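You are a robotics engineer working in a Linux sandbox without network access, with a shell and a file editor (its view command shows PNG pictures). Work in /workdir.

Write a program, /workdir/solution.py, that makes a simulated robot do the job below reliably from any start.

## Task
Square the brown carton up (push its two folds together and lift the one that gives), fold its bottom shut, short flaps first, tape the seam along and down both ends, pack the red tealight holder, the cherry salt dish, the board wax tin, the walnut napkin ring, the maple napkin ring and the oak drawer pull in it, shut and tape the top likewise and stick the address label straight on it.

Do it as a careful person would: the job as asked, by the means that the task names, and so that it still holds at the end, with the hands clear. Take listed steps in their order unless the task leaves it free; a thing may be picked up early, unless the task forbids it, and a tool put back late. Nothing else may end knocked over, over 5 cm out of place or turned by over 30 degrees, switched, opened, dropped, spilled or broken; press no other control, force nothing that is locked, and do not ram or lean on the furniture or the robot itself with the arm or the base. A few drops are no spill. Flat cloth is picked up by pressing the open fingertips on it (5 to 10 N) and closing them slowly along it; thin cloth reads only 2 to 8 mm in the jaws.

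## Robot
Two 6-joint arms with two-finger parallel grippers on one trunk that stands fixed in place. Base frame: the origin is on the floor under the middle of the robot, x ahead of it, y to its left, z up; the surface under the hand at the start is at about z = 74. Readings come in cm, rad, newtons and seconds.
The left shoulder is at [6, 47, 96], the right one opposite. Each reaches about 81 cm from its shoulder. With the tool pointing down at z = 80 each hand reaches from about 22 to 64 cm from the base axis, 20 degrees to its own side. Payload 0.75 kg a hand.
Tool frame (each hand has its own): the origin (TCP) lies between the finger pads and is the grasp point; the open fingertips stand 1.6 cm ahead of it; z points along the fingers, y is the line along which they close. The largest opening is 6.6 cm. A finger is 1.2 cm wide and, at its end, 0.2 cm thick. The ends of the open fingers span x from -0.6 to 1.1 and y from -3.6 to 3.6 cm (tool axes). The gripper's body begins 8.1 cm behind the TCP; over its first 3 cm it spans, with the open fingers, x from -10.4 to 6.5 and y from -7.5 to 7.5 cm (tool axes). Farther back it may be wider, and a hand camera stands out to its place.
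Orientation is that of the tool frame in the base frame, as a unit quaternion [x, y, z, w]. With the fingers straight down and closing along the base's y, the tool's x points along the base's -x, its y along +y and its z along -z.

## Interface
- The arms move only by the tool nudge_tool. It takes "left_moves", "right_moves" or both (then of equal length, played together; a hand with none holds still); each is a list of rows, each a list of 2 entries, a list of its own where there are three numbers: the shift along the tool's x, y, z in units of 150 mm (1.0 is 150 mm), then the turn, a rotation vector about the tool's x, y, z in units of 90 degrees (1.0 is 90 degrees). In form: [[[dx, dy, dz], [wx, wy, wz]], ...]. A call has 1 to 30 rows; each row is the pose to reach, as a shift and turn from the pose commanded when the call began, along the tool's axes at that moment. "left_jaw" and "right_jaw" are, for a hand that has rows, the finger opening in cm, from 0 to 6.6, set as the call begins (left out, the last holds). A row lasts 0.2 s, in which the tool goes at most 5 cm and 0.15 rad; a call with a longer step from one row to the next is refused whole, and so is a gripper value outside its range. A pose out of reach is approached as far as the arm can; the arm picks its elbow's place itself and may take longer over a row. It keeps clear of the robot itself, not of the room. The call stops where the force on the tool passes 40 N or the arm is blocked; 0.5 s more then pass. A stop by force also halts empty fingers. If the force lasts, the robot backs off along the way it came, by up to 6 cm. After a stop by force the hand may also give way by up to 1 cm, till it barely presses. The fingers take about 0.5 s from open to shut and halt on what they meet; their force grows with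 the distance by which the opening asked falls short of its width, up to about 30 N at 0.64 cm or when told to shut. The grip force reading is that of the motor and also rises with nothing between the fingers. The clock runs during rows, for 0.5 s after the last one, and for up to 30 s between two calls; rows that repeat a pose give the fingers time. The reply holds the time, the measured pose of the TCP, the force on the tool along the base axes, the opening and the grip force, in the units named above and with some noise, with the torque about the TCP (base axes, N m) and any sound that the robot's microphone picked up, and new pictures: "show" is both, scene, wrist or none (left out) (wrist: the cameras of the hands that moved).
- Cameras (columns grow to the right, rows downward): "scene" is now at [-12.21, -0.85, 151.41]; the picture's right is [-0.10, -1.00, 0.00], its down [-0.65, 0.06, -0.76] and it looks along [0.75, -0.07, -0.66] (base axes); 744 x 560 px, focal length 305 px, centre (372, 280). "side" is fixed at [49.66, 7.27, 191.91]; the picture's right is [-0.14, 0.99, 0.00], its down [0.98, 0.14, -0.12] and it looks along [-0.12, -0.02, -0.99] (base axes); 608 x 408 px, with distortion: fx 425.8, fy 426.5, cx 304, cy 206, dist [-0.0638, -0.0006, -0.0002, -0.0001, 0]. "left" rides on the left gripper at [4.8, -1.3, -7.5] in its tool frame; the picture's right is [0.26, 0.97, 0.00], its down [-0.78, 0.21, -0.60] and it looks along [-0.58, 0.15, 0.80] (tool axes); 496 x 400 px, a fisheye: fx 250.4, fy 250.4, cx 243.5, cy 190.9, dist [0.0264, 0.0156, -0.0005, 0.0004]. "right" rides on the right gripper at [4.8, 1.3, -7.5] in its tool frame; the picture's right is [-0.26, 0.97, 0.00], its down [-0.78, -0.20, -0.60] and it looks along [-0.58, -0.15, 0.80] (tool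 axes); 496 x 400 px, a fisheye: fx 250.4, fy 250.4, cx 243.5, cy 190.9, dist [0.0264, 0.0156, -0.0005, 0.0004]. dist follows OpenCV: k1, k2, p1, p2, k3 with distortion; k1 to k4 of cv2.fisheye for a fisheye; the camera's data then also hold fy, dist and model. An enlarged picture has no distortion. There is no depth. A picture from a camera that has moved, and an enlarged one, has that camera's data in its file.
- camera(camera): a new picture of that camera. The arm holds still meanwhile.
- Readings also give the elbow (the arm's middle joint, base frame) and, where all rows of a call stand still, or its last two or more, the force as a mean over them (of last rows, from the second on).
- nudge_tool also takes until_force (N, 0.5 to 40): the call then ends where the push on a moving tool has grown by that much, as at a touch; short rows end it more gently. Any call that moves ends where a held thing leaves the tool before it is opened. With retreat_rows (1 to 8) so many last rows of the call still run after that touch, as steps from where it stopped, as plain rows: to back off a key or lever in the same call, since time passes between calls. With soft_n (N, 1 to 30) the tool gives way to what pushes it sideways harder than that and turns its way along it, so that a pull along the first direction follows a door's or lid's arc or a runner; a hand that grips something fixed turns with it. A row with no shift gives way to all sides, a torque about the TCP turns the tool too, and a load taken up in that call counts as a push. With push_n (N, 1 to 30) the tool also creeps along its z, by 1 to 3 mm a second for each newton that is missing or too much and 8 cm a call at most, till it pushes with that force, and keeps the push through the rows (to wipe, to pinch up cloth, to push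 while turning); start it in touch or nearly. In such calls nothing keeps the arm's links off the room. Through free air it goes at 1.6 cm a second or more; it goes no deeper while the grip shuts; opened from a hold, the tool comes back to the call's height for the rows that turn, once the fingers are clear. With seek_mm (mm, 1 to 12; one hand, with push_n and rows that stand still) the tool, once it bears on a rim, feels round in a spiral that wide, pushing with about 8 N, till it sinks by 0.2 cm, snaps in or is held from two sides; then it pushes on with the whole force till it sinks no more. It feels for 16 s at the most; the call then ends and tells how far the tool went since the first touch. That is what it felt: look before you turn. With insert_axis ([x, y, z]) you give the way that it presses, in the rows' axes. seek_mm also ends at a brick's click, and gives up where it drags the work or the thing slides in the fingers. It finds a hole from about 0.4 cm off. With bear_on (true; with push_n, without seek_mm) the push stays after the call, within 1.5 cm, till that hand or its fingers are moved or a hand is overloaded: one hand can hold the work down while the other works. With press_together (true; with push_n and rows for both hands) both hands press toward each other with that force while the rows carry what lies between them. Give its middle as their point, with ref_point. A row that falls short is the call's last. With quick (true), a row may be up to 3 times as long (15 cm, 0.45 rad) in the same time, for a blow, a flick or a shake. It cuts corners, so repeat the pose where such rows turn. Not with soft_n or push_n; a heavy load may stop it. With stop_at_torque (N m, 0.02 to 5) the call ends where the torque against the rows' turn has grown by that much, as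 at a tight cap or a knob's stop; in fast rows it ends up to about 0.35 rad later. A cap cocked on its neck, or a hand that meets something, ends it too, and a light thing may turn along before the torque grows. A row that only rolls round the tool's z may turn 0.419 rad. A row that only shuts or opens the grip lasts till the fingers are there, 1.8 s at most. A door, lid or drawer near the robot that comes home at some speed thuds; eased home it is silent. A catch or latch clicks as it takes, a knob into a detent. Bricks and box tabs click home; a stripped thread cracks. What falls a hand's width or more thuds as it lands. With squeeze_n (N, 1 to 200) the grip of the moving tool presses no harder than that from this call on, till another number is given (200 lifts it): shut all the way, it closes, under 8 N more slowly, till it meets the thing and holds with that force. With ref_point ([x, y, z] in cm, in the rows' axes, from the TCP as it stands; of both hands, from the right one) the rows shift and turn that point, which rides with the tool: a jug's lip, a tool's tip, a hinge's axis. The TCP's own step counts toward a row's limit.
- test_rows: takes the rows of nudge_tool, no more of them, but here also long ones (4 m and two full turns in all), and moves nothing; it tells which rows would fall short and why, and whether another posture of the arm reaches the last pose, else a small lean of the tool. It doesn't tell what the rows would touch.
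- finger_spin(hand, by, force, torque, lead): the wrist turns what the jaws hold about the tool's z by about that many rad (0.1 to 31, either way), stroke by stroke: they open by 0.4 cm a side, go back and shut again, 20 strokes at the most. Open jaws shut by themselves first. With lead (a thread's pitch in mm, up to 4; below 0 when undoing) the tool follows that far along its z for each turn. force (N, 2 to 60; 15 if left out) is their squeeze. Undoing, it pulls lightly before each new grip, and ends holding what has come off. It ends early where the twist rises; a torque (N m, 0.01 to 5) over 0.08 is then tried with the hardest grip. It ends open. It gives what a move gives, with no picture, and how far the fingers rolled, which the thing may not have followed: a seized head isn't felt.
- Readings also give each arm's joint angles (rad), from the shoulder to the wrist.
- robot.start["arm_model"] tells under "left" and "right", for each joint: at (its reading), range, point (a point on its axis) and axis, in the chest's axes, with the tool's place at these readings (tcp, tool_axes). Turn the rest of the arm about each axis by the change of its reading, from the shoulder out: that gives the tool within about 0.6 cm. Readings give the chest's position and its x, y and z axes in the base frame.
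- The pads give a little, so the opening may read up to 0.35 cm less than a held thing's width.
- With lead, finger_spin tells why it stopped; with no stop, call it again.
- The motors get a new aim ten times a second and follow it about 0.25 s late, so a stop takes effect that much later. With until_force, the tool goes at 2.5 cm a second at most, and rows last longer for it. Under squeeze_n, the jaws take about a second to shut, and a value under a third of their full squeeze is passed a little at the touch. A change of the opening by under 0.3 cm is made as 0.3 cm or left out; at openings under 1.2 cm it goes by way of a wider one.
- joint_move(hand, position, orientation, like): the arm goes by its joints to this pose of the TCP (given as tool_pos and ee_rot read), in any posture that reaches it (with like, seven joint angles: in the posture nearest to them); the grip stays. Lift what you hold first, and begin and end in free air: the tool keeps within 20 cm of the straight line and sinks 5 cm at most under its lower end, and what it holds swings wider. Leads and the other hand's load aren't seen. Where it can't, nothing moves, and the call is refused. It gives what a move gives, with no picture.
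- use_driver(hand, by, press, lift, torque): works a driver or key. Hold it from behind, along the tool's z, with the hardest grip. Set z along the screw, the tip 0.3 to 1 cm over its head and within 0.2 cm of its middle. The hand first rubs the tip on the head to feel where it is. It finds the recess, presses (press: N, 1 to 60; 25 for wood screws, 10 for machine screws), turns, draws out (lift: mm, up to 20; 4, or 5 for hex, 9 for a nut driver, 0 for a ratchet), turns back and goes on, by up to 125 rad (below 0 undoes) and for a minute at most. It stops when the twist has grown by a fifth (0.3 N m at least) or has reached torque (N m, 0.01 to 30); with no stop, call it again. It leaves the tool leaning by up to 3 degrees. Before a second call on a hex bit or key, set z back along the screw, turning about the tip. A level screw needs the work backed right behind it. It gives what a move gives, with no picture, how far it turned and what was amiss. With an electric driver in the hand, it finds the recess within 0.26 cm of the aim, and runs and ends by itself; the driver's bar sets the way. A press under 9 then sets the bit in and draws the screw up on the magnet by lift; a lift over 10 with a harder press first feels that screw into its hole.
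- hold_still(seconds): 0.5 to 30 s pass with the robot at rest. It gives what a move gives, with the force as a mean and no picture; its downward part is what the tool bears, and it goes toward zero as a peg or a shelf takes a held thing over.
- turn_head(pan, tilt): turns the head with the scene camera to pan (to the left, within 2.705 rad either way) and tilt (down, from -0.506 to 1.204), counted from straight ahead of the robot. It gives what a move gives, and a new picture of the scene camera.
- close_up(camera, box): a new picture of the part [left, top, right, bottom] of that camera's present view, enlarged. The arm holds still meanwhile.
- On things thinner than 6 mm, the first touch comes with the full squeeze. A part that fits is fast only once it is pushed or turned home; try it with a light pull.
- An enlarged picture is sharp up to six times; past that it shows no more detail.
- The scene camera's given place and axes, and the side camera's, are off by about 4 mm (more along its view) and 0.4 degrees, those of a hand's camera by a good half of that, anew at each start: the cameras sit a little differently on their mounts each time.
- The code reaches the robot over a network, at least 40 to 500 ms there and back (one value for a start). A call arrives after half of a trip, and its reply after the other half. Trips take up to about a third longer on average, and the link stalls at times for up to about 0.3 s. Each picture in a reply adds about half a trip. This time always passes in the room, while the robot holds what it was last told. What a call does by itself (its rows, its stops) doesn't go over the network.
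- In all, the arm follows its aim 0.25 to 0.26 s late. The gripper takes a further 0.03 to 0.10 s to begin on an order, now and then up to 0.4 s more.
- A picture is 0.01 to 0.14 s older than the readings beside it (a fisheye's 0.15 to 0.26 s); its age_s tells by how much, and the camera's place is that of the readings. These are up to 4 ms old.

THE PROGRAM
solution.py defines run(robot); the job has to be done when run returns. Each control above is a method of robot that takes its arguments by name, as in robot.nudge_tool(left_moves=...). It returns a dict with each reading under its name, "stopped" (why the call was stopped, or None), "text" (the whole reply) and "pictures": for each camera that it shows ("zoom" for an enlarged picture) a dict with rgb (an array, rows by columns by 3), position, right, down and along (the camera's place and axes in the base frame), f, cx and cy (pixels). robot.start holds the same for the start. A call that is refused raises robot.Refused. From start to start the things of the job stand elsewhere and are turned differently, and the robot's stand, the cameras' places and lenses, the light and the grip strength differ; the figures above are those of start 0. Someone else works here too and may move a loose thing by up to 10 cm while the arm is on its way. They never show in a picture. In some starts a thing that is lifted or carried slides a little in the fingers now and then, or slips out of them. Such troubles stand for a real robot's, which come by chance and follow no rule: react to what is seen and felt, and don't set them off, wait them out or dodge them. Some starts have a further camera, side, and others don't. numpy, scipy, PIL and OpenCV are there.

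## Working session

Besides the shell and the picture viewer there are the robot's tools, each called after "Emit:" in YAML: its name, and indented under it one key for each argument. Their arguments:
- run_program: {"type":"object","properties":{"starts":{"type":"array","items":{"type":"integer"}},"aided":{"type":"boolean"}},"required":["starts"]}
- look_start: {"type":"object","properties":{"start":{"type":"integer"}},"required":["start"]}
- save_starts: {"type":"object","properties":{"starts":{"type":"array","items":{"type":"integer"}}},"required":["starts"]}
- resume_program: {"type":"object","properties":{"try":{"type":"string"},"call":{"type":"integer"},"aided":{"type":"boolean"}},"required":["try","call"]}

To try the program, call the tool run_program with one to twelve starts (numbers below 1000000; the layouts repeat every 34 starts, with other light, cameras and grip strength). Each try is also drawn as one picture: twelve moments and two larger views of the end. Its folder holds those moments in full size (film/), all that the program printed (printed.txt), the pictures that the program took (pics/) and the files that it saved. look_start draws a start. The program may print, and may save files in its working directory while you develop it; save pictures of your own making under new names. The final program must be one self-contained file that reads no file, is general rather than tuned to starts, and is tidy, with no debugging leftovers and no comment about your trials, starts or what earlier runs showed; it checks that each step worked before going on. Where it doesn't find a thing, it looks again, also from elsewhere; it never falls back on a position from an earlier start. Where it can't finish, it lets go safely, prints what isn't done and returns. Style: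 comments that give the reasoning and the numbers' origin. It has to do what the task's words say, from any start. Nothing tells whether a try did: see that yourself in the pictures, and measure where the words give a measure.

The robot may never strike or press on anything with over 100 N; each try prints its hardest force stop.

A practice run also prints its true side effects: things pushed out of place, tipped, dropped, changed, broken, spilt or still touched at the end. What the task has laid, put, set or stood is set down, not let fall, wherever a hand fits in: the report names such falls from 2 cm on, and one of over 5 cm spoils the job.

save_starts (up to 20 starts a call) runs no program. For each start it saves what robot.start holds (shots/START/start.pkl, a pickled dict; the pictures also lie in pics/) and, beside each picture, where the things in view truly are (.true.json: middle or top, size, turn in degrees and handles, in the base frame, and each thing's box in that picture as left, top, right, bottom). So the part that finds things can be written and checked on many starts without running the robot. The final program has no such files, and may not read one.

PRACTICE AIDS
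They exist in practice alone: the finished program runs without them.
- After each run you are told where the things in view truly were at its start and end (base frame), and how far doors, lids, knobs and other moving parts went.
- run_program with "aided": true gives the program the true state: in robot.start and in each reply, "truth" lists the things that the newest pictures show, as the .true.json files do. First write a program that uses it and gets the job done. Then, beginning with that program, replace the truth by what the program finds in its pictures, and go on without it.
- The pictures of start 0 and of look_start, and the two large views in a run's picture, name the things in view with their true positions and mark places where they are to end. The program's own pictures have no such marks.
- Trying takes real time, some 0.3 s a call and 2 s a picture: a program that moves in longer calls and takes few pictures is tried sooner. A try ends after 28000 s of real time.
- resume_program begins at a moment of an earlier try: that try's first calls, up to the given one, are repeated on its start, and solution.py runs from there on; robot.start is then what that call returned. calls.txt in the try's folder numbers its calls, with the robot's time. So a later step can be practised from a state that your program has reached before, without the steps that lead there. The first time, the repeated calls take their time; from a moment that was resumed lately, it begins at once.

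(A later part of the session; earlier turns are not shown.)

```bash
cd /workdir/dev/p; cat c_things.py
```

```text
# ---------------------------------------------------------------------------------------------
# Finding things by their edges
# ---------------------------------------------------------------------------------------------

class Edges:
    """How well strokes in space agree with the edges in a picture.

    A stroke is a pair of points close together on an edge of a thing. Each pixel holds its edge's
    direction as (cos, sin) of twice the angle, so the lighter side doesn't matter. Its length
    levels off toward 1 above the contrast of wood grain, so one strong edge outweighs nothing.
    """

    GRAIN = 0.002  # squared step of the log colour from pixel to pixel that counts half

    def __init__(self, view):
        self.view = view
        down, right = np.gradient(blurred(np.log(view.rgb + 10), 1.0), axis=(0, 1))
        field = np.dstack([(right ** 2 - down ** 2).sum(axis=2), 2 * (right * down).sum(axis=2)])
        field /= np.linalg.norm(field, axis=2, keepdims=True) + self.GRAIN
        field[[0, -1]] = field[:, [0, -1]] = 0
        self.fields = {0: field}

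    def agreement(self, strokes, blur=0):
        """From -1 to 1 for each stroke; blur, in pixels, lets near misses count."""
        if blur not in self.fields:
            self.fields[blur] = blurred(self.fields[0], blur)
        ends = self.view.project(strokes)
        u, v = np.moveaxis(ends[..., 1, :] - ends[..., 0, :], -1, 0)
        found = sample(self.fields[blur], ends.mean(axis=-2))
        return (found[..., 0] * (v * v - u * u) - found[..., 1] * 2 * u * v) / (u * u + v * v + 1e-9)

    def sweep(self, strokes, shifts, blur):
        """The mean agreement of the strokes at each of many level shifts."""
        middles, ends = strokes.mean(axis=1), self.view.project(strokes)
        u, v = (ends[:, 1] - ends[:, 0]).T
        wanted = np.column_stack([v * v - u * u, -2 * u * v]) / (u * u + v * v + 1e-9)[:, None]
        self.agreement(strokes, blur)
        found = sample(self.fields[blur], self.view.project(middles + shifts[:, None]))
        return np.einsum('sij,ij->s', found, wanted) / len(strokes)


def level_grid(reach_x, reach_y, step):
    xs, ys = (np.arange(-int(r / step), int(r / step) + 1) * step for r in (reach_x, reach_y))
    return np.array([(x, y, 0) for x in xs for y in ys])


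def climb(merit, start, steps, rounds=4):
    """Pattern search: tries each value a step up and down, and halves the steps when none helps."""
    best, steps = np.array(start, float), np.array(steps, float)
    top = merit(best)
    for _ in range(rounds):
        for _ in range(12):
            before = top
            for change in np.diag(steps)[steps > 0]:
                for trial in (best + change, best - change):
                    value = merit(trial)
                    if value > top:
                        best, top = trial, value
                        break
            if top == before:
                break
        steps /= 2
    return best, top


def line(a, b, spacing=1.5):
    """Strokes along a straight edge."""
    a, b = np.asarray(a, float), np.asarray(b, float)
    count = max(1, round(np.linalg.norm(b - a) / spacing))
    shares = (np.arange(count)[:, None] + vec(0.4, 0.6)) / count
    return a + shares[..., None] * (b - a)


def circle(centre, radius, first=0, last=360, count=20):
    """Strokes along a level circle, or the part of it between two headings."""
    angles = rad(first + (last - first) * (np.arange(count)[:, None] + vec(0.4, 0.6)) / count)
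    return centre + radius * np.stack([np.cos(angles), np.sin(angles), 0 * angles], -1)


def placed(points, x, y, yaw):
    """Points of a thing's own frame, with that frame set on the table."""
    return points @ about_z(rad(yaw)).T + vec(x, y, TABLE)


# ---------------------------------------------------------------------------------------------
# The carton
# ---------------------------------------------------------------------------------------------

# The carton's make: inner length and width, the walls' height, the flaps' reach, the card's
# thickness. The short flaps' creases lie one card lower, so that they fold in under the long ones.
LENGTH, WIDTH, HEIGHT, FLAP, CARD = 22.0, 16.0, 10.1, 8.1, 0.35
LONG, SHORT = [0, 2], [1, 3]  # walls and their flaps, counted round the tube


class Carton:
    """The carton's place and shape.

    Its state is x, y, yaw, the angle between a long and a short wall, and how far each flap is
    folded in: four at the tube's upper or far end, then four at its lower or near end. It either
    lies on a long wall, or stands with its tube's middle at a height over the table.
    """

    def __init__(self, state, height=None):
        self.state, self.height = np.array(state, float), height
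        self.fit = 0.0
        x, y, self.yaw, self.corner = self.state[:4]
        self.flaps = self.state[4:8]
        self.e = heading(self.yaw)  # along the long walls
        self.n = left_of(self.e)
        if height is None:
            self.centre = vec(x, y, TABLE + CARD + WIDTH / 2 * np.sin(rad(self.corner)))
            self.axes = np.array([self.e, Z, self.n])
        else:
            self.centre = vec(x, y, TABLE + height)
            self.axes = np.array([self.e, self.n, Z])
        self.top = self.centre + (HEIGHT + CARD) / 2 * Z  # of a standing carton's shut flaps

    def changed(self, entries, values):
        state = self.state.copy()
        state[entries] = values
        return Carton(state, self.height)

    def variants(self):
        """What the carton may look like after a step that broke off."""
        if self.height is None:
            return [self.changed(3, corner) for corner in (2, *range(10, 91, 8))]
        return [self.changed([4, 5, 6, 7], flaps * 2)
                for flaps in ([-45, 0], [0, 0], [-30, 88], [0, 88], [52, 88], [90, 90])]

    def creases(self):
        """The tube's four inner corners, halfway along it."""
        long, short = LENGTH / 2 * X, WIDTH / 2 * heading(self.corner)
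        corners = np.array([-long - short, long - short, long + short, short - long])
        return self.centre + corners @ self.axes

    def panels(self):
        """Corners of the four walls and the eight flaps, in the middle of the card."""
        first = self.creases()
        along = np.roll(first, -1, axis=0) - first
        way = along / np.linalg.norm(along, axis=1, keepdims=True)
        tube = self.axes[2]
        out = np.cross(way, tube) * np.linalg.det(self.axes)
        first = first + out * CARD / 2
        half = HEIGHT / 2 - CARD * vec(0, 1, 0, 1)[:, None]
        quads = [np.stack([first - half * tube, first + along - half * tube,
                           first + along + half * tube, first + half * tube], 1)]
        for end, angles in ((1, self.state[4:8]), (-1, self.state[8:])):
            angles = rad(angles)[:, None]
            reach = FLAP * (end * tube * np.cos(angles) - out * np.sin(angles))
            a = first + end * half * tube + 0.3 * way  # flaps are cut 0.3 narrower on each side
            b = a + along - 0.6 * way
            quads.append(np.stack([a, b, b + reach, a + reach], 1))
        return np.concatenate(quads)

    def distance(self, points):
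        """From each of the points to the nearest card."""
        quads = self.panels()
        offsets = points[..., None, :] - quads[:, 0]
        for side in (quads[:, 1] - quads[:, 0], quads[:, 3] - quads[:, 0]):
            share = np.sum(offsets * side, axis=-1) / np.sum(side * side, axis=-1)
            offsets = offsets - np.clip(share, 0, 1)[..., None] * side
        return np.linalg.norm(offsets, axis=-1).min(axis=-1) - CARD / 2

    def tracing(self, camera):
        """The edges that a camera sees: each stroke's weights of the corners, and its panel."""
        quads = self.panels()
        weights = []
        for index, quad in enumerate(quads):
            if index < 4:
                sides = [1] if index % 2 or self.corner > 15 else []
            else:
                sides = [1, 2, 3] + [0] * int(abs(self.state[index]) > 15)
            for side in sides:
                a, b = 4 * index + side, 4 * index + (side + 1) % 4
                length = np.linalg.norm(quad[side] - quad[(side + 1) % 4])
                weights.append(line(np.eye(48)[a], np.eye(48)[b], 1.5 * np.sqrt(2) / length))
        weights = np.concatenate(weights)
        points = weights.mean(axis=1) @ quads.reshape(-1, 3)
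        rays = camera - points
        rays /= np.linalg.norm(rays, axis=1, keepdims=True)
        seen = points[:, 0] + rays[:, 0] * (DECK_TOP - points[:, 2]) / rays[:, 2] > DECK_FRONT
        for quad in quads:
            basis = np.linalg.inv([quad[1] - quad[0], quad[3] - quad[0],
                                   unit(np.cross(quad[1] - quad[0], quad[3] - quad[0]))])
            local, slope = (points - quad[0]) @ basis, rays @ basis
            distance = -local[:, 2] / (slope[:, 2] + 1e-12)
            hit = local[:, :2] + slope[:, :2] * distance[:, None]
            seen &= ~((distance > 0.25) & np.all((hit > 0) & (hit < 1), axis=1))
        weights = weights[seen]
        return weights, np.argmax(weights[:, 0], axis=1) // 4

    def strokes(self, weights):
        return weights @ self.panels().reshape(-1, 3)

    def flap_fit(self, edges, flap, angle):
        """How well an upper flap would fit the picture at an angle; a few strokes prove little."""
        carton = self.changed(4 + flap, angle)
        weights, panels = carton.tracing(edges.view.position)
        strokes = carton.strokes(weights[panels == 4 + flap])
        return edges.agreement(strokes, 1).sum() / (len(strokes) + 6) if len(strokes) else 0.0

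    def refined(self, edges, entries, steps):
        """The same carton with some entries of its state fitted to a picture."""
        carton = self
        for blur, share in ((3, 1), (1, 0.3)):
            weights = carton.tracing(edges.view.position)[0]

            def merit(values):
                return edges.agreement(self.changed(entries, values).strokes(weights), blur).mean()

            values, _ = climb(merit, carton.state[entries], np.multiply(steps, share), 3)
            carton = self.changed(entries, values)
        carton.fit = edges.agreement(carton.strokes(weights)).mean()
        return carton

    def located(self, edges, reach, turns):
        """The same carton, looked for within reach (x, y) of its place and at these turns."""
        shifts = level_grid(*reach, 1.0)
        blur = round(0.45 * edges.view.scale(self.centre))
        leads = []
        for by in turns:
            turned = self.changed(2, self.yaw + by)
            strokes = turned.strokes(turned.tracing(edges.view.position)[0])
            scores = edges.sweep(strokes[::2], shifts, blur)
            x, y = self.state[:2] + shifts[np.argmax(scores), :2]
            leads.append((scores.max(), x, y, turned.yaw))
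        found = [self.changed([0, 1, 2], lead[1:]).refined(edges, [0, 1, 2], [0.5, 0.5, 1.5])
                 for lead in sorted(leads)[-4:]]
        return max(found, key=lambda carton: carton.fit)


FLAT = [2] + [0] * 8  # the shape of the carton as it comes


# ---------------------------------------------------------------------------------------------
# The other things
# ---------------------------------------------------------------------------------------------

def block(low, high):
    return np.array(list(itertools.product(*zip(low, high))), float)


def lathed(*profile):
    """Points on a turned shape given as (radius, height) pairs."""
    return np.concatenate([circle(z * Z, r, count=24).mean(axis=1) for r, z in profile])


def rectangle(x0, x1, y0, y1, z):
    corners = [(x0, y0, z), (x1, y0, z), (x1, y1, z), (x0, y1, z)]
    return np.concatenate([line(a, b, 1.0) for a, b in zip(corners, corners[1:] + corners[:1])])


def silhouette(view, points):
    """Strokes round the outline of a convex thing."""
    hull = cv2.convexHull(view.project(points).astype(np.float32), returnPoints=False).ravel()
    return np.concatenate([line(points[a], points[b], 0.8) for a, b in zip(hull, np.roll(hull, -1))])


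class Thing:
    """A rigid thing on the table, known by its outline, some marks on it and its tint.

    All points are in the thing's own frame, with z from its foot. A tint is the log of the
    colour less that of the table's wood, as (red - green, blue - green, green).
    """

    def __init__(self, name, solid, marks, spots, tint, bulk, period=0, foot=0.0):
        self.name, self.solid, self.marks = name, solid, marks
        self.spots, self.tint = np.array(spots, float), vec(*tint)
        self.bulk = bulk      # rounded boxes that contain it: x from, to, y from, to, rounding, top
        self.period = period  # the turn after which it looks the same; 0 if it is round
        self.foot = foot      # height of what it stands on, over the table
        self.place = None     # x, y, yaw where it was last seen

    def at(self, points, place=None):
        place = self.place if place is None else place
        return placed(np.asarray(points, float), *place) + self.foot * Z

    def own(self, points, place):
        return (points - self.at(NONE, place)) @ about_z(rad(place[2]))

    def points(self, place=None):
        marks = self.marks.reshape(-1, 3)
        return self.at(marks if self.solid is None else np.concatenate([self.solid, marks]), place)

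    def distance(self, points):
        """From each of the points to the thing; below 0 inside it."""
        own = self.own(points, self.place)
        gaps = []
        for x0, x1, y0, y1, rounding, top in self.bulk:
            beyond = np.maximum((x0, y0) - own[..., :2], own[..., :2] - (x1, y1))
            aside = np.linalg.norm(np.maximum(beyond, 0), axis=-1) + np.minimum(beyond.max(axis=-1), 0)
            aside, above = aside - rounding, own[..., 2] - top
            gaps.append(np.where((aside > 0) & (above > 0), np.hypot(aside, above),
                                 np.maximum(aside, above)))
        return np.min(gaps, axis=0)

    def strokes(self, view, place):
        marks = self.at(self.marks, place)
        if self.solid is None:
            return marks
        return np.concatenate([silhouette(view, self.at(self.solid, place)), marks])

    def likeness(self, view, points):
        """How well the tint fits, from 0 to 1. Light and shade count less than hue."""
        off = (sample(view.tints(), view.project(points)) - self.tint) / vec(0.11, 0.11, 0.45)
        return np.exp(-0.5 * np.sum(off ** 2, axis=-1)).mean(axis=-1)

    def find(self, edges, near, reach):
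        """Its best place within reach (x, y) of a point, and its merit there, from 0 to 1."""
        view, shifts = edges.view, level_grid(*reach, 0.7)
        blur = round(0.3 * view.scale(vec(*near[:2], TABLE)))
        leads = []
        for yaw in np.arange(0, self.period, 5) if self.period else [0]:
            place = (*near[:2], yaw)
            likeness = self.likeness(view, self.at(self.spots, place) + shifts[:, None])
            likely = np.argsort(likeness)[-300:]
            scores = edges.sweep(self.strokes(view, place), shifts[likely], blur) * likeness[likely]
            leads += [(scores[i], *(near[:2] + shifts[likely[i], :2]), yaw)
                      for i in np.argsort(scores)[-3:]]
        found = [self.traced(edges, lead[1:]) for lead in sorted(leads)[-3:]]
        return max(((place, fit * np.sqrt(self.likeness(view, self.at(self.spots, place))))
                    for place, fit in found), key=lambda pair: pair[1])

    def traced(self, edges, place, stages=((3, 0.4), (1, 0.1))):
        """The nearby place that suits the edges best, by stages of (blur, step), and its fit."""
        for blur, step in stages:
            own = self.own(self.strokes(edges.view, place), place)
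            place, _ = climb(lambda at: edges.agreement(self.at(own, at), blur).mean(), place,
                             [step, step, 5 * step * bool(self.period)], 3)
        return place, edges.agreement(self.at(own, place)).mean()


BOARD = 1.2  # the goods wait on a board this thick


def ring_of_spots(radius, z):
    return circle(z * Z, radius, count=10).mean(axis=1)


def good(name, profile, mark, spot, tint):
    """A round ware, from its profile and the radii of a circle and of its tint on its top."""
    radius, top = max(r for r, _ in profile), profile[-1][1]
    marks = circle(top * Z, mark) if mark else np.zeros((0, 2, 3))
    return Thing(name, lathed(*profile), marks, ring_of_spots(spot, top), tint,
                 [(0, 0, 0, 0, radius, top)], foot=BOARD)


# Sizes and tints are those of the wares, the gun and the label as the scene camera shows them.
def make_goods():
    """In the task's order."""
    barrel = [(2.1, 0), (2.44, 1), (2.44, 2), (2.1, 3)]
    return [
        Thing('red tealight holder', block((-2.6, -2.6, 0), (2.6, 2.6, 3.4)), circle(3.4 * Z, 2),
              ring_of_spots(2.3, 3.4), (0.4, 0.19, -0.58), [(-2.6, 2.6, -2.6, 2.6, 0, 3.4)], 90, BOARD),
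        good('cherry salt dish', [(2.1, 0), (2.77, 0.75), (2.77, 3)], 2.33, 2.55, (0.19, -0.02, -0.16)),
        good('board wax tin', [(2.6, 0), (2.7, 2.3)], 2.3, 1.8, (-0.4, 0.1, -0.3)),
        good('walnut napkin ring', barrel, 1.68, 1.85, (-0.01, 0.17, -0.48)),
        good('maple napkin ring', barrel, 1.68, 1.85, (-0.11, 0.15, 0.24)),
        good('oak drawer pull', [(2.08, 2.9), (1.3, 3.5)], None, 1.0, (0, 0, -0.09))]


def make_board():
    spots = [(x, y, BOARD) for x in (-8.2, 0, 8.2) for y in (-12.2, -4.4, 4.4, 12.2)]
    return Thing('board of goods', None, rectangle(-9, 9, -13, 13, BOARD), spots,
                 (-0.28, 0.2, -0.35), [(-9, 9, -13, 13, 0, BOARD)], 180)


# The tape gun's frame is that in which it lies on its side plate: the origin is under the roll's
# hub, and x points from the handle to the roller.
ROLLER = vec(10.6, -6, 2.9)
HEAD = [lathed((5.4, 0.5), (5.4, 5.3)), lathed((1.22, 0.3), (1.22, 5.4)) + level(ROLLER),
        np.array([(-7.4, 1.4, 0), (-7.4, -4.3, 0), (10.1, -6.8, 0), (10.7, -5.9, 0), (3, 1.4, 0)])]
HANDLE = block((-18.85, -3.6, 1.7), (-6.2, -1.6, 4.5))
RED, ORANGE = (0.79, 0.2, -0.8), (0.24, -0.39, -0.42)  # of the handle and of the tape


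def make_gun():
    marks = np.concatenate([circle(5.3 * Z, 3.75), circle(5.3 * Z, 5.4),
                            circle(ROLLER + 2.5 * Z, 1.22, count=10)])
    spots = list(ring_of_spots(2.5, 5.3)) + [(x, -2.6, 4.5) for x in range(-17, -7, 2)]
    bulk = [(0, 0, 0, 0, 5.4, 5.8), (5, 10, -6, -2, 2, 5.8), (-18, -5, -2.6, -2.6, 1.2, 4.7),
            (-7, -4, -2, 2, 0, 0.5)]
    return Thing('tape gun', HANDLE, marks, spots, RED, bulk, 360)


class FallenGun(Thing):
    """The gun at rest with its axes turned, known by the outlines of its parts."""

    def __init__(self, axes):
        self.axes = axes
        self.lift = -(np.concatenate(HEAD + [HANDLE]) @ axes[2]).min() * Z
        self.parts = [self.lying(part) for part in HEAD + [HANDLE]]
        spots = [*ring_of_spots(5, 2.9), ROLLER - Z, ROLLER + Z] + [(x, -2.6, 3.1) for x in range(-18, -7, 2)]
        super().__init__('tape gun', np.concatenate(self.parts), np.zeros((0, 2, 3)), self.lying(spots),
                         [ORANGE] * 12 + [RED] * 6, [], 360)

    def lying(self, points):
        return np.asarray(points, float) @ self.axes.T + self.lift

    def strokes(self, view, place):
        return np.concatenate([silhouette(view, self.at(part, place)) for part in self.parts])


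def make_label():
    """The label in its feeder: origin under the label's middle, its free end toward -x."""
    marks = np.concatenate([rectangle(-5, 5, -3.5, 3.5, 7.5), rectangle(-2.6, 9.15, -5.9, 5.9, 7.3)[12:36]])
    spots = [(x, y, 7.5) for x in (-4.5, -1, 1.5, 4.5) for y in (-3.1, 3.1)]
    return Thing('address label', None, marks, spots, (-0.17, 0.26, 0.56),
                 [(-5, 9.3, -6, 6, 0, 7.6)], 360)
```

```bash
cd /workdir/dev/p; cat d_bench.py i_pack.py k_job.py x10.py
```

```text
# ---------------------------------------------------------------------------------------------
# The bench: what stands where, and how the arms and the camera really sit
# ---------------------------------------------------------------------------------------------

def hand_points(opening):
    """Points on the outside of a gripper, in its tool frame."""
    points = [(x, side * (opening / 2 + y), z) for side in (1, -1)
              for z, xs, y in ((1.6, (-0.2, 0.9), 0.15), (-1.4, (-1.3, 1.5), 1.5),
                               (-3.2, (-2.1, 2.1), 2.4), (-5, (-2.9, 2.9), 2.8)) for x in xs]
    for xs, ys, zs in (((-3, 3), np.linspace(-7.6, 7.6, 7), (-7.5, -10)),       # the fingers' rail
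                       ((4.3, 6.3), (-2.3, 0, 2.3), (-7.3, -9.5)),              # the hand camera
                       ((-6, -9, -11.5), (-2.3, 2.3), (-8.3, -12.5)),           # a block opposite it
                       ((-3.5, 0, 3.5), (-3.5, 0, 3.5), (-14, -17, -20))):      # the wrist
        points += itertools.product(xs, ys, zs)
    return np.array(points, float)


def swept(poses, opening):
    """The same points for a hand in some poses."""
    return np.concatenate([pose[0] + hand_points(opening) @ pose[1].T for pose in poses])


def read_pose(reading, arm):
    return (vec(*reading[arm.name + '_tool_pos']),
            Rotation.from_quat(reading[arm.name + '_ee_rot']).as_matrix())


def park(arm):
    """Where a hand waits, out of the camera's view of the table."""
    return vec(25, 44 * arm.side, 104), DOWN


class Bench:
    """Knows the table's things and keeps the calibration."""

    # Fingertip x, y (toward the hand's own side) and z, the wrist's lean along x and along that y,
    # and the hand's yaw. Chosen so that the camera sees both tips and each joint's error shows.
    SHOWS = [(24, 37, 88, 15, -20, 20), (33, 29, 87, 25, 25, 0), (42, 38, 87, 30, 25, 0),
             (45, 38, 87, -15, 15, 60), (30, 23, 87, -5, 35, 20), (24, 28, 102, -10, 20, 40),
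             (25, 23, 102, 15, 5, 60), (29, 9, 96, 25, 25, 20), (45, 4, 88, -5, 0, 0),
             (27, 1, 88, 15, 35, 10), (29, -14, 88, 15, 30, 10), (27, -10, 102, 15, 30, -10)]
    # How large the errors are expected to be, after the robot's description: see Arm.calibrate
    # and View.remount for their order.
    ARM_ERRORS = np.r_[rad([1, 0.7, 0.7, 3, 3, 3]), 0.8, 0.8, 0.4, rad([0.3, 0.3])]
    ERRORS = np.r_[ARM_ERRORS, ARM_ERRORS, 0.4, 0.4, 0.6, rad([0.4, 0.4, 0.4])]

    def __init__(self, body):
        self.body = body
        self.errors = np.zeros(28)  # in units of ERRORS
        self.shots, self.touches = [], []
        self.whole = None
        self.goods = make_goods()  # those that are still to be packed
        self.board, self.gun, self.label = make_board(), make_gun(), make_label()
        self.carton, self.surveyed = None, False
        self.front = self.back = None  # x of the table's front edge and of the standing card

    # ----- looking -----

    def prepare(self):
        self.anchor()
        self.whole = self.body.call('turn_head', pan=0, tilt=0.8)['pictures']['scene']
        self.calibrate()
        self.survey()

    def close_up(self, camera, size, pixels, spare):
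        low, high = pixels.min(axis=0), pixels.max(axis=0)
        part = size * np.clip(np.max((high - low + 2 * spare) / size), 1 / 6, 0.99)
        corner = np.clip((low + high - part) / 2, 0, size - 1 - part)
        box = [int(v) for v in np.r_[corner, corner + part]]
        return self.body.call('close_up', camera=camera, box=box)['pictures']['zoom']

    def view(self, points, margin=0):
        """A close-up by the scene camera that shows the points with a margin in cm."""
        points = np.reshape(points, (-1, 3))
        mount = (self.errors * self.ERRORS)[22:]
        whole = View(self.whole, mount)
        spare = margin * whole.scale(points.mean(axis=0))
        return View(self.close_up('scene', whole.size, whole.project(points), spare), mount)

    def hand_view(self, arm, points, margin=0):
        """Likewise by a hand's camera, a fisheye: its pixels grow with the angle from its axis."""
        start, (p, R) = self.body.start, self.body.pose(arm)
        whole = View(start['pictures'][arm.name]).carried(read_pose(start, arm), (p, R))
        local = (np.reshape(points, (-1, 3)) - whole.position) @ whole.axes.T
        aside = np.linalg.norm(local[:, :2], axis=1, keepdims=True)
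        pixels = whole.centre + whole.f * np.arctan2(aside, local[:, 2:]) * local[:, :2] / aside
        spare = margin * whole.f / np.linalg.norm(local.mean(axis=0))
        picture = self.close_up(arm.name, whole.size, pixels, spare)
        return View(picture).carried(read_pose(self.body.reading, arm), (p, R))

    def edges(self, points, margin=0):
        return Edges(self.view(points, margin))

    def retire(self, *arms):
        self.body.move(**{arm.name: self.body.arc(arm, park(arm)) for arm in arms or self.body.arms},
                       step=4.8, twist=0.14)

    def anchor(self):
        self.retire()
        for arm in self.body.arms:
            self.body.anchor(arm)

    def let_go(self, arm):
        """What a hand still carries is set down before the fingers open."""
        body = self.body
        if arm.jaw == 0 and body.opening(arm) > 0.15:
            if arm.load:
                with suppress(Halted):
                    body.shift(arm, (TABLE + 2 - arm.aim[0][2]) * Z, step=1, until_force=12)
            body.jaws(arm, min(body.opening(arm) + 2.5, 6.6))
        arm.load, arm.push_at = [], TIP

    def draw_back(self):
        """After a failed step: each hand lets go, backs off along its fingers, rises and is parked."""
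        for arm in self.body.arms:
            self.let_go(arm)
            p, R = arm.aim[:2]
            p = p - 3 * R[:, 2]
            if p[2] < 98:
                with suppress(Halted):
                    self.body.go(arm, [(p, R), (vec(*p[:2], 98), R)], step=1.5)
        self.anchor()

    def regain(self):
        """Makes ready for another attempt at a step."""
        self.draw_back()
        if self.surveyed:
            self.see_carton(reach=4, others=self.carton.variants(), arm=self.body.left)

    def looks(self, points, reach, arm=None):
        """Pictures and how far to search them: near the points, then as far off as someone may
        have moved a thing. With a free hand, then also with that hand aside and by its camera.
        """
        for reach in (reach, 12.0):
            yield self.edges(points, reach), reach
        if arm:
            self.retire(arm)
            yield self.edges(points, 26), 26.0
            middle = np.reshape(points, (-1, 3)).mean(axis=0)
            outward = unit(level(middle - arm.shoulder))
            pose = level(middle) - 16 * outward + 100 * Z, frame_zx(-Z, -outward)
            self.body.go(arm, self.body.arc(arm, pose), step=4.8, twist=0.14, hold=2,
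                         **{arm.name + '_jaw': 6.6})
            edges = Edges(self.hand_view(arm, points, 12))
            self.retire(arm)
            yield edges, 12.0

    def spot(self, thing):
        """Finds a thing again. The hand on its side of the table has to be free."""
        arm = self.body.left if thing.place[1] > 0 else self.body.right
        for edges, reach in self.looks(thing.points(), 3.0, arm):
            place, merit = thing.find(edges, thing.place, (reach, reach))
            log('  spot', thing.name, reach, place.round(1), f'{merit:.2f}')
            if merit > 0.4:
                thing.place = place
                return
        raise Trouble(f"the {thing.name} can't be seen")

    def spot_ware(self, ware):
        """Likewise for a ware, which stands lower if it is no longer on the board."""
        def on_board():
            return self.board.distance(placed(NONE, *ware.place)) <= 0

        self.spot(ware)
        if on_board() != (ware.foot > 0):
            self.spot(self.board)
            ware.foot = BOARD * on_board()
            self.spot(ware)

    def see_carton(self, shape=(), reach=2.0, others=(), arm=None, hidden=0.0):
        """Finds the carton again, or one of some other guesses, and fits the named state entries.

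        Hidden is the share of its edges that can't be expected to show.
        """
        for edges, reach in self.looks(self.carton.panels(), reach, arm):
            turns = range(-8, 9, 4) if reach < 12 else range(-45, 46, 5)
            found = [guess.located(edges, (reach, reach), turns) for guess in (self.carton, *others)]
            if shape:
                found = [guess.refined(edges, [0, 1, 2, *shape], [0.4, 0.4, 1] + [4] * len(shape))
                         for guess in found]
            carton = max(found, key=lambda guess: guess.fit)
            log_seen(carton)
            if carton.fit + hidden > (0.36 if carton.flaps.max() > 45 else 0.46):  # open flaps show best
                self.carton = carton
                return edges
        raise Trouble("the carton isn't where or how it should be")

    def survey(self):
        """Finds everything on the table; the hands are out of the way."""
        edges = self.edges([(21, 0, TABLE), (78, 0, TABLE), (45, -66, TABLE), (45, 60, TABLE)])
        self.front, self.back = self.table_front(edges), self.card_front(edges.view)
        for thing, near, reach in ((self.board, (50, 30), (22, 28)), (self.gun, (48, -25), (20, 25)),
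                                   (self.label, (52, -45), (22, 22))):
            thing.place = thing.find(edges, vec(*near), reach)[0]
            self.spot(thing)
        edges = self.edges(self.board.at(self.board.spots), 6)
        for ware in self.goods:
            ware.place, merit = ware.find(edges, self.board.place[:2], (16, 16))
            if merit < 0.5:
                self.spot_ware(ware)
        edges = self.edges(block((22, -36, TABLE), (66, 36, TABLE)))
        self.carton = Carton([44, 0, 0] + FLAT).located(edges, (16, 22), range(-180, 180, 3))
        self.see_carton(arm=self.body.left)
        self.surveyed = True

    @staticmethod
    def table_front(edges):
        """The farthest long edge across the view; the deck hides the table nearer than x = 22."""
        shifts = np.arange(22, 34, 0.25)[:, None] * X
        scores = np.max([edges.sweep(line(vec(-lean, -40, TABLE), vec(lean, 40, TABLE)), shifts, 1)
                         for lean in np.arange(-2, 2.1, 0.25)], axis=0)
        return np.max(shifts[scores > 0.7, 0], initial=22.0)

    @staticmethod
    def card_front(view):
        """The nearest wide patch of white behind the carton: the foot of the instruction card."""
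        xs, ys = np.arange(50, 76.0), np.arange(-30, 21.0)
        tints = sample(view.tints(), view.project(np.stack(np.meshgrid(xs, ys, TABLE), -1)[:, :, 0]))
        white = (np.linalg.norm(tints[..., :2] - (-0.17, 0.26), axis=-1) < 0.12) & (tints[..., 2] > -0.15)
        return np.min(xs[ndimage.binary_opening(white, np.ones((9, 2))).any(axis=0)], initial=76.0)

    def room(self, points, without=()):
        """The least distance from points (last but one axis) to what is not to be touched."""
        things = [self.board, self.gun, self.label] + self.goods
        gaps = [thing.distance(points) for thing in things if thing not in without]
        gaps.append(np.maximum(points[..., 0] - DECK_FRONT, points[..., 2] - DECK_TOP) - 1)
        card = self.back + 0.4 * (points[..., 2] - TABLE)  # it leans back, behind the carton
        gaps.append(card - points[..., 0] + 99 * (np.abs(points[..., 1] + 4) > 29))
        gaps.append(points[..., 1] - self.label.place[1] + 15)  # a wall may stand right of the feeder
        return np.min(gaps, axis=(0, -1))

    # ----- calibrating -----

    def calibrate(self):
        """Shows the camera each open hand in twelve poses and fits the errors to what it saw."""
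        body, self.shots = self.body, []
        for arm in body.arms:
            for x, y, z, ahead, aside, yaw in self.SHOWS:
                R = frame_zy(leaning((X, ahead), (arm.side * Y, aside)), heading(90 + arm.side * yaw))
                pose = tip_at(vec(x, arm.side * y, z), R)
                body.go(arm, body.arc(arm, pose), step=4.8, twist=0.14, hold=1,
                        **{arm.name + '_jaw': 6.6})
                view = self.view(pose[0], 8)
                self.shots.append(FingerShot(view, arm, *body.joints(arm)))
            self.retire(arm)
        for shot in self.shots:
            shot.search(2.8)  # the tips lie up to 2.5 cm from where they are read
        for noise in (15, 5):
            self.adjust(noise)
        for reach, noise in ((12, 3), (6, 1.5), (3, 1)):
            for shot in self.shots:
                shot.snap(reach)
            self.adjust(noise)
        for arm in body.arms:
            misses = np.concatenate([shot.misses() for shot in self.shots if shot.arm is arm])
            if np.sum(np.abs(misses) < 1) < 200:  # of some 800 outline points
                raise Trouble(f'the {arm.name} fingers could not be made out')
        for shot in self.shots:
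            shot.forget_picture()

    def adjust(self, noise=1.0):
        """Least squares over the finger outlines, the touches of the table and the priors."""
        def apply(errors):
            errors = errors * self.ERRORS
            self.body.left.calibrate(errors[:11])
            self.body.right.calibrate(errors[11:22])
            for shot in self.shots:
                shot.view.remount(errors[22:])

        def residuals(errors):
            apply(errors)
            misses = np.concatenate([shot.misses() for shot in self.shots]) / noise
            # Stray marks count little, and about nine neighbouring marks make one measurement.
            misses = np.sign(misses) * np.sqrt(2 * np.log1p(misses ** 2 / 2)) / 3
            heights = [lowest(*arm.true_pose(q)) + fine[2] - TABLE for arm, q, fine in self.touches]
            return np.r_[misses, np.divide(heights, 0.06), errors]

        self.errors = least_squares(residuals, self.errors, max_nfev=25, ftol=1e-4).x
        apply(self.errors)
        for arm in self.body.arms:
            arm.aim = arm.true_pose(arm.q) + arm.aim[2:]


def lowest(p, R):
    """Height of the shut fingertips' lowest corner."""
    return (p + block((-0.16, -0.14, 1.6), (0.84, 0.14, 1.6)) @ R.T)[:, 2].min()


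# ---------------------------------------------------------------------------------------------
# Packing
# ---------------------------------------------------------------------------------------------

class Packing(Step):
    # For each ware: its place along and across the carton, and how far the fingers point toward
    # the far end there. The short flaps have to swing down between the wares and the end walls,
    # so a ware stands either within 5.5 cm of the middle or against a wall; the tin is low enough.
    SLOTS = {'red tealight holder': (-1, 2.9, 12), 'cherry salt dish': (1.5, -2.9, 16),
             'board wax tin': (-7, 2.9, -20), 'walnut napkin ring': (8.56, 2.9, 27),
             'maple napkin ring': (8.56, -2.9, 27), 'oak drawer pull': (-8.7, -2.9, -27)}
    GRIP = 1.9  # height over a ware's foot at which the pads take it
    ROLL = 18   # the hand leans away from the nearer long wall, or its rail would meet that

    @staticmethod
    def gripping(point, e, along, lean, roll=0):
        """Fingers that close across e. At an end wall, the hand's block is on the other side."""
        R = turn(e, roll) @ turn(left_of(e), -lean) @ frame_zx(-Z, e if along > 3 else -e)
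        return point - 0.7 * R[:, 2], R

    def grasp(self, ware, slot):
        """The hand's pose at a ware: with room for it on its way down and up, and little to turn.

        If it has to lean otherwise than at the slot, the ware will be set down tilted by that much.
        """
        bench, (along, _, lean) = self.bench, slot
        options = []
        for yaw, more in itertools.product(np.arange(0, 360, ware.period or 10), (0, -9, 9, 18)):
            if abs(lean) + more > 32:  # the block would come too near the table
                continue
            yaw += ware.place[2]
            pose = self.gripping(ware.at(self.GRIP * Z), heading(yaw), along, lean + more * np.sign(lean))
            way = [pose] + [self.left.within_reach(raised(pose, by)) for by in (4, 8, 13, 18)]
            hand = swept(way, 6.6)
            room = min(bench.room(hand, [bench.board, ware]), self.carton.distance(hand).min(), 1.2)
            merit = 2 * room + min(self.left.ease(*way), 10) / 2 - 0.06 * abs(more)
            options.append((merit - 0.003 * abs(wrap(yaw - self.carton.yaw)), pose))
        return max(options, key=lambda option: option[0])[1]

    def pick(self, ware, slot):
        """The pose in which the hand has got hold of the ware, or None."""
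        body, left = self.body, self.left
        self.fly(left, raised(self.grasp(ware, slot), 15), left_jaw=6.6)
        seen = ware.place
        self.bench.spot_ware(ware)
        pose = self.grasp(ware, slot)
        if np.abs(ware.place - seen)[:2].max() > 1:
            return None
        self.fly(left, raised(pose, 15))
        body.go(left, [raised(pose, 8), raised(pose, 3.7)], step=2.5)
        # A last look, by the hand's camera: someone may have moved the ware just now.
        edges = Edges(self.bench.hand_view(left, ware.points(), 3))
        fit = ware.traced(edges, ware.place, ((8, 0.4), (3, 0.2), (1, 0.1)))[1]
        log(f'  last look {ware.name} {fit:.2f}')
        if fit > 0.3:
            body.go(left, pose, step=1, until_force=20)
            body.jaws(left, 0, rows=6, squeeze_n=20)
            log_hand(self, ware.name, left)
            if self.holds(ware):
                return pose
            body.jaws(left, 6.6)
        body.go(left, raised(pose, 15), step=2)
        return None

    def holds(self, ware):
        """The pads give, so the opening reads up to 0.35 cm less than the ware's width."""
        return abs(self.body.opening(self.left) + 0.2 - np.ptp(ware.solid[:, 0])) < 0.5

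    def put(self, ware, slot):
        """Sets the ware down in the carton, and returns the hand's way out."""
        body, left, carton = self.body, self.left, self.carton
        along, across, lean = slot
        width, middle = body.opening(left), level(carton.centre) + TABLE * Z
        # The ware comes down on its lower rim, onto the short flaps or the long ones between them.
        height = CARD * (2 if abs(along) > 1 else 1.5) + self.GRIP + 0.45 * width * np.sin(rad(self.ROLL)) + 0.1
        pose = self.gripping(middle + along * carton.e + across * carton.n + height * Z, carton.e,
                             along, lean, self.ROLL * np.sign(across))
        short = pose[0] - np.sign(along) * (abs(along) > 8) * carton.e, pose[1]  # 1 cm off the end wall
        above = self.gripping(middle + 0.6 * along * carton.e + 0.5 * across * carton.n + 22 * Z,
                              carton.e, along, lean / 2, -8)
        self.fly(left, above)
        body.go(left, [raised(short, 9), raised(short, 2)], step=2)
        body.go(left, [raised(short, 0.5), raised(pose, 0.3), pose], step=0.7)
        log_hand(self, 'in', left)
        if not self.holds(ware):
            raise Halted(f'the {ware.name} is no longer in the fingers')
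        body.jaws(left, min(6.6, width + 0.8))
        return [raised(pose, 2), raised(short, 4), raised(short, 9), above]

    def pack(self, ware):
        body, left, slot = self.body, self.left, self.SLOTS[ware.name]
        if ware not in self.bench.goods:  # an earlier attempt has got it in
            return
        pose = next(filter(None, (self.pick(ware, slot) for _ in range(6))), None)
        if pose is None:
            raise Trouble(f"the {ware.name} couldn't be picked up")
        try:
            body.go(left, raised(pose, 18.5), step=3)
            way_out = self.put(ware, slot)
        except Halted:
            self.put_back(ware, pose)
            raise
        self.bench.goods.remove(ware)
        body.go(left, way_out, step=2)
        log_goods(self)

    def put_back(self, ware, pose):
        """After a stop the ware goes back to where it stood, unless it has slipped out."""
        body, left = self.body, self.left
        p, R = left.aim[:2]
        if self.holds(ware):
            with suppress(Halted):
                body.go(left, (vec(*p[:2], pose[0][2] + 18.5), R), step=1.5)
                self.fly(left, raised(pose, 18.5))
                body.go(left, [raised(pose, 3), raised(pose, 0.3)], step=1.5)
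            body.jaws(left, 6.6)
        elif np.all(np.abs(self.carton.axes[:2] @ (p - self.carton.centre)) < (LENGTH / 2, WIDTH / 2)):
            self.bench.goods.remove(ware)  # it fell into the carton
        else:
            ware.place = vec(*p[:2], 0)


# ---------------------------------------------------------------------------------------------
# The job
# ---------------------------------------------------------------------------------------------

ATTEMPTS = 4  # at each step; every one starts from a fresh look at the carton


class Job:
    PUT_BACK = 'putting the tape gun back'

    def __init__(self, bench):
        self.bench = bench
        turning, packing = Turning(bench), Packing(bench)
        self.folding, self.taping = Folding(bench), Taping(bench)
        self.steps = [
            ('finding the things', bench.prepare),
            ('squaring the carton up', Squaring(bench).run),
            ('standing it bottom up', turning.stand_on_top_flaps),
            ('shutting and taping its bottom', self.seal),
            ('turning it over', turning.turn_over),
            ('moving it within reach', turning.shunt),
            ('opening its top', self.folding.spread_long_flaps),
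            *((f'packing the {ware.name}', partial(packing.pack, ware)) for ware in bench.goods),
            ('shutting and taping its top', self.seal),
            (self.PUT_BACK, self.taping.slide_home),
            ('sticking the label on', Labelling(bench).run)]

    def seal(self):
        self.taping.make_ready()
        self.folding.shut()
        self.taping.run()

    def attempt(self, what, step):
        """Tells whether the step was done."""
        for attempt in range(ATTEMPTS):
            try:
                if attempt:
                    self.bench.regain()
                step()
                return True
            except Trouble as trouble:
                log_trouble(trouble)
                print(f'Trouble with {what}: {trouble}.')
        return False

    def tidy_up(self):
        for step in (self.bench.draw_back, self.taping.slide_home, self.bench.draw_back):
            with suppress(Trouble):
                step()

    def run(self):
        undone = []
        for index, (what, step) in enumerate(self.steps):
            if not self.attempt(what, step):
                self.tidy_up()
                undone.append(what)
                if what != self.PUT_BACK:  # all other steps build on one another
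                    undone += [later for later, _ in self.steps[index + 1:]]
                    break
        print(f'Not done: {"; ".join(undone)}.' if undone else 'The carton is packed, taped and labelled.')


def run(robot):
    Job(Bench(Body(robot))).run()
def run(robot):
    bench = drive(robot, last='seen'); body, left = bench.body, bench.body.left; Dev.tag = 'drops'
    pk = Packing(bench); rng = np.random.default_rng(int(abs(bench.gun.place[0]) * 1000))
    todo = list(bench.goods)
    for rnd in range(3):
        for ware in list(todo):
            try:
                slot = pk.SLOTS[ware.name]
                pose = next(filter(None, (pk.pick(ware, slot) for _ in range(2))), None)
                if pose is None: log('NOPICK', ware.name); todo.remove(ware); continue
                h = rng.uniform(9, 18); tilt = rng.uniform(0, 15 + 12 * rnd); ax = heading(rng.uniform(0, 360))
                R = turn(ax, tilt) @ pose[1]
                body.go(left, [raised(pose, 6), (pose[0] + (h - 2) * Z, R)], step=3)
                with suppress(Halted): body.go(left, (pose[0] + (h + 3) * Z, R), step=2, left_jaw=6.6, hold=3)
                body.wait(2); bench.retire(left)
                log_view(pk, 'drop ' + ware.name, bench.view(vec(*ware.place[:2], TABLE), 16))
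                t = Dev.truth.get(ware.name)
                log('DROP', ware.name, f'h {h:.0f} tilt {tilt:.0f} ->', t and (t['tilt'], t['foot_top_z'], round(np.linalg.norm(np.subtract(t['centre'][:2], ware.place[:2])), 1)))
                if t is None or t['tilt'] > 10 and not ('ring' in ware.name and t['tilt'] > 170): todo.remove(ware)
                else: ware.place = vec(*t['centre'][:2], t['yaw'])
            except Trouble as x:
                log_trouble(x); todo.remove(ware); bench.draw_back()
            except Exception:
                import traceback; log('CRASH', traceback.format_exc()); return
```

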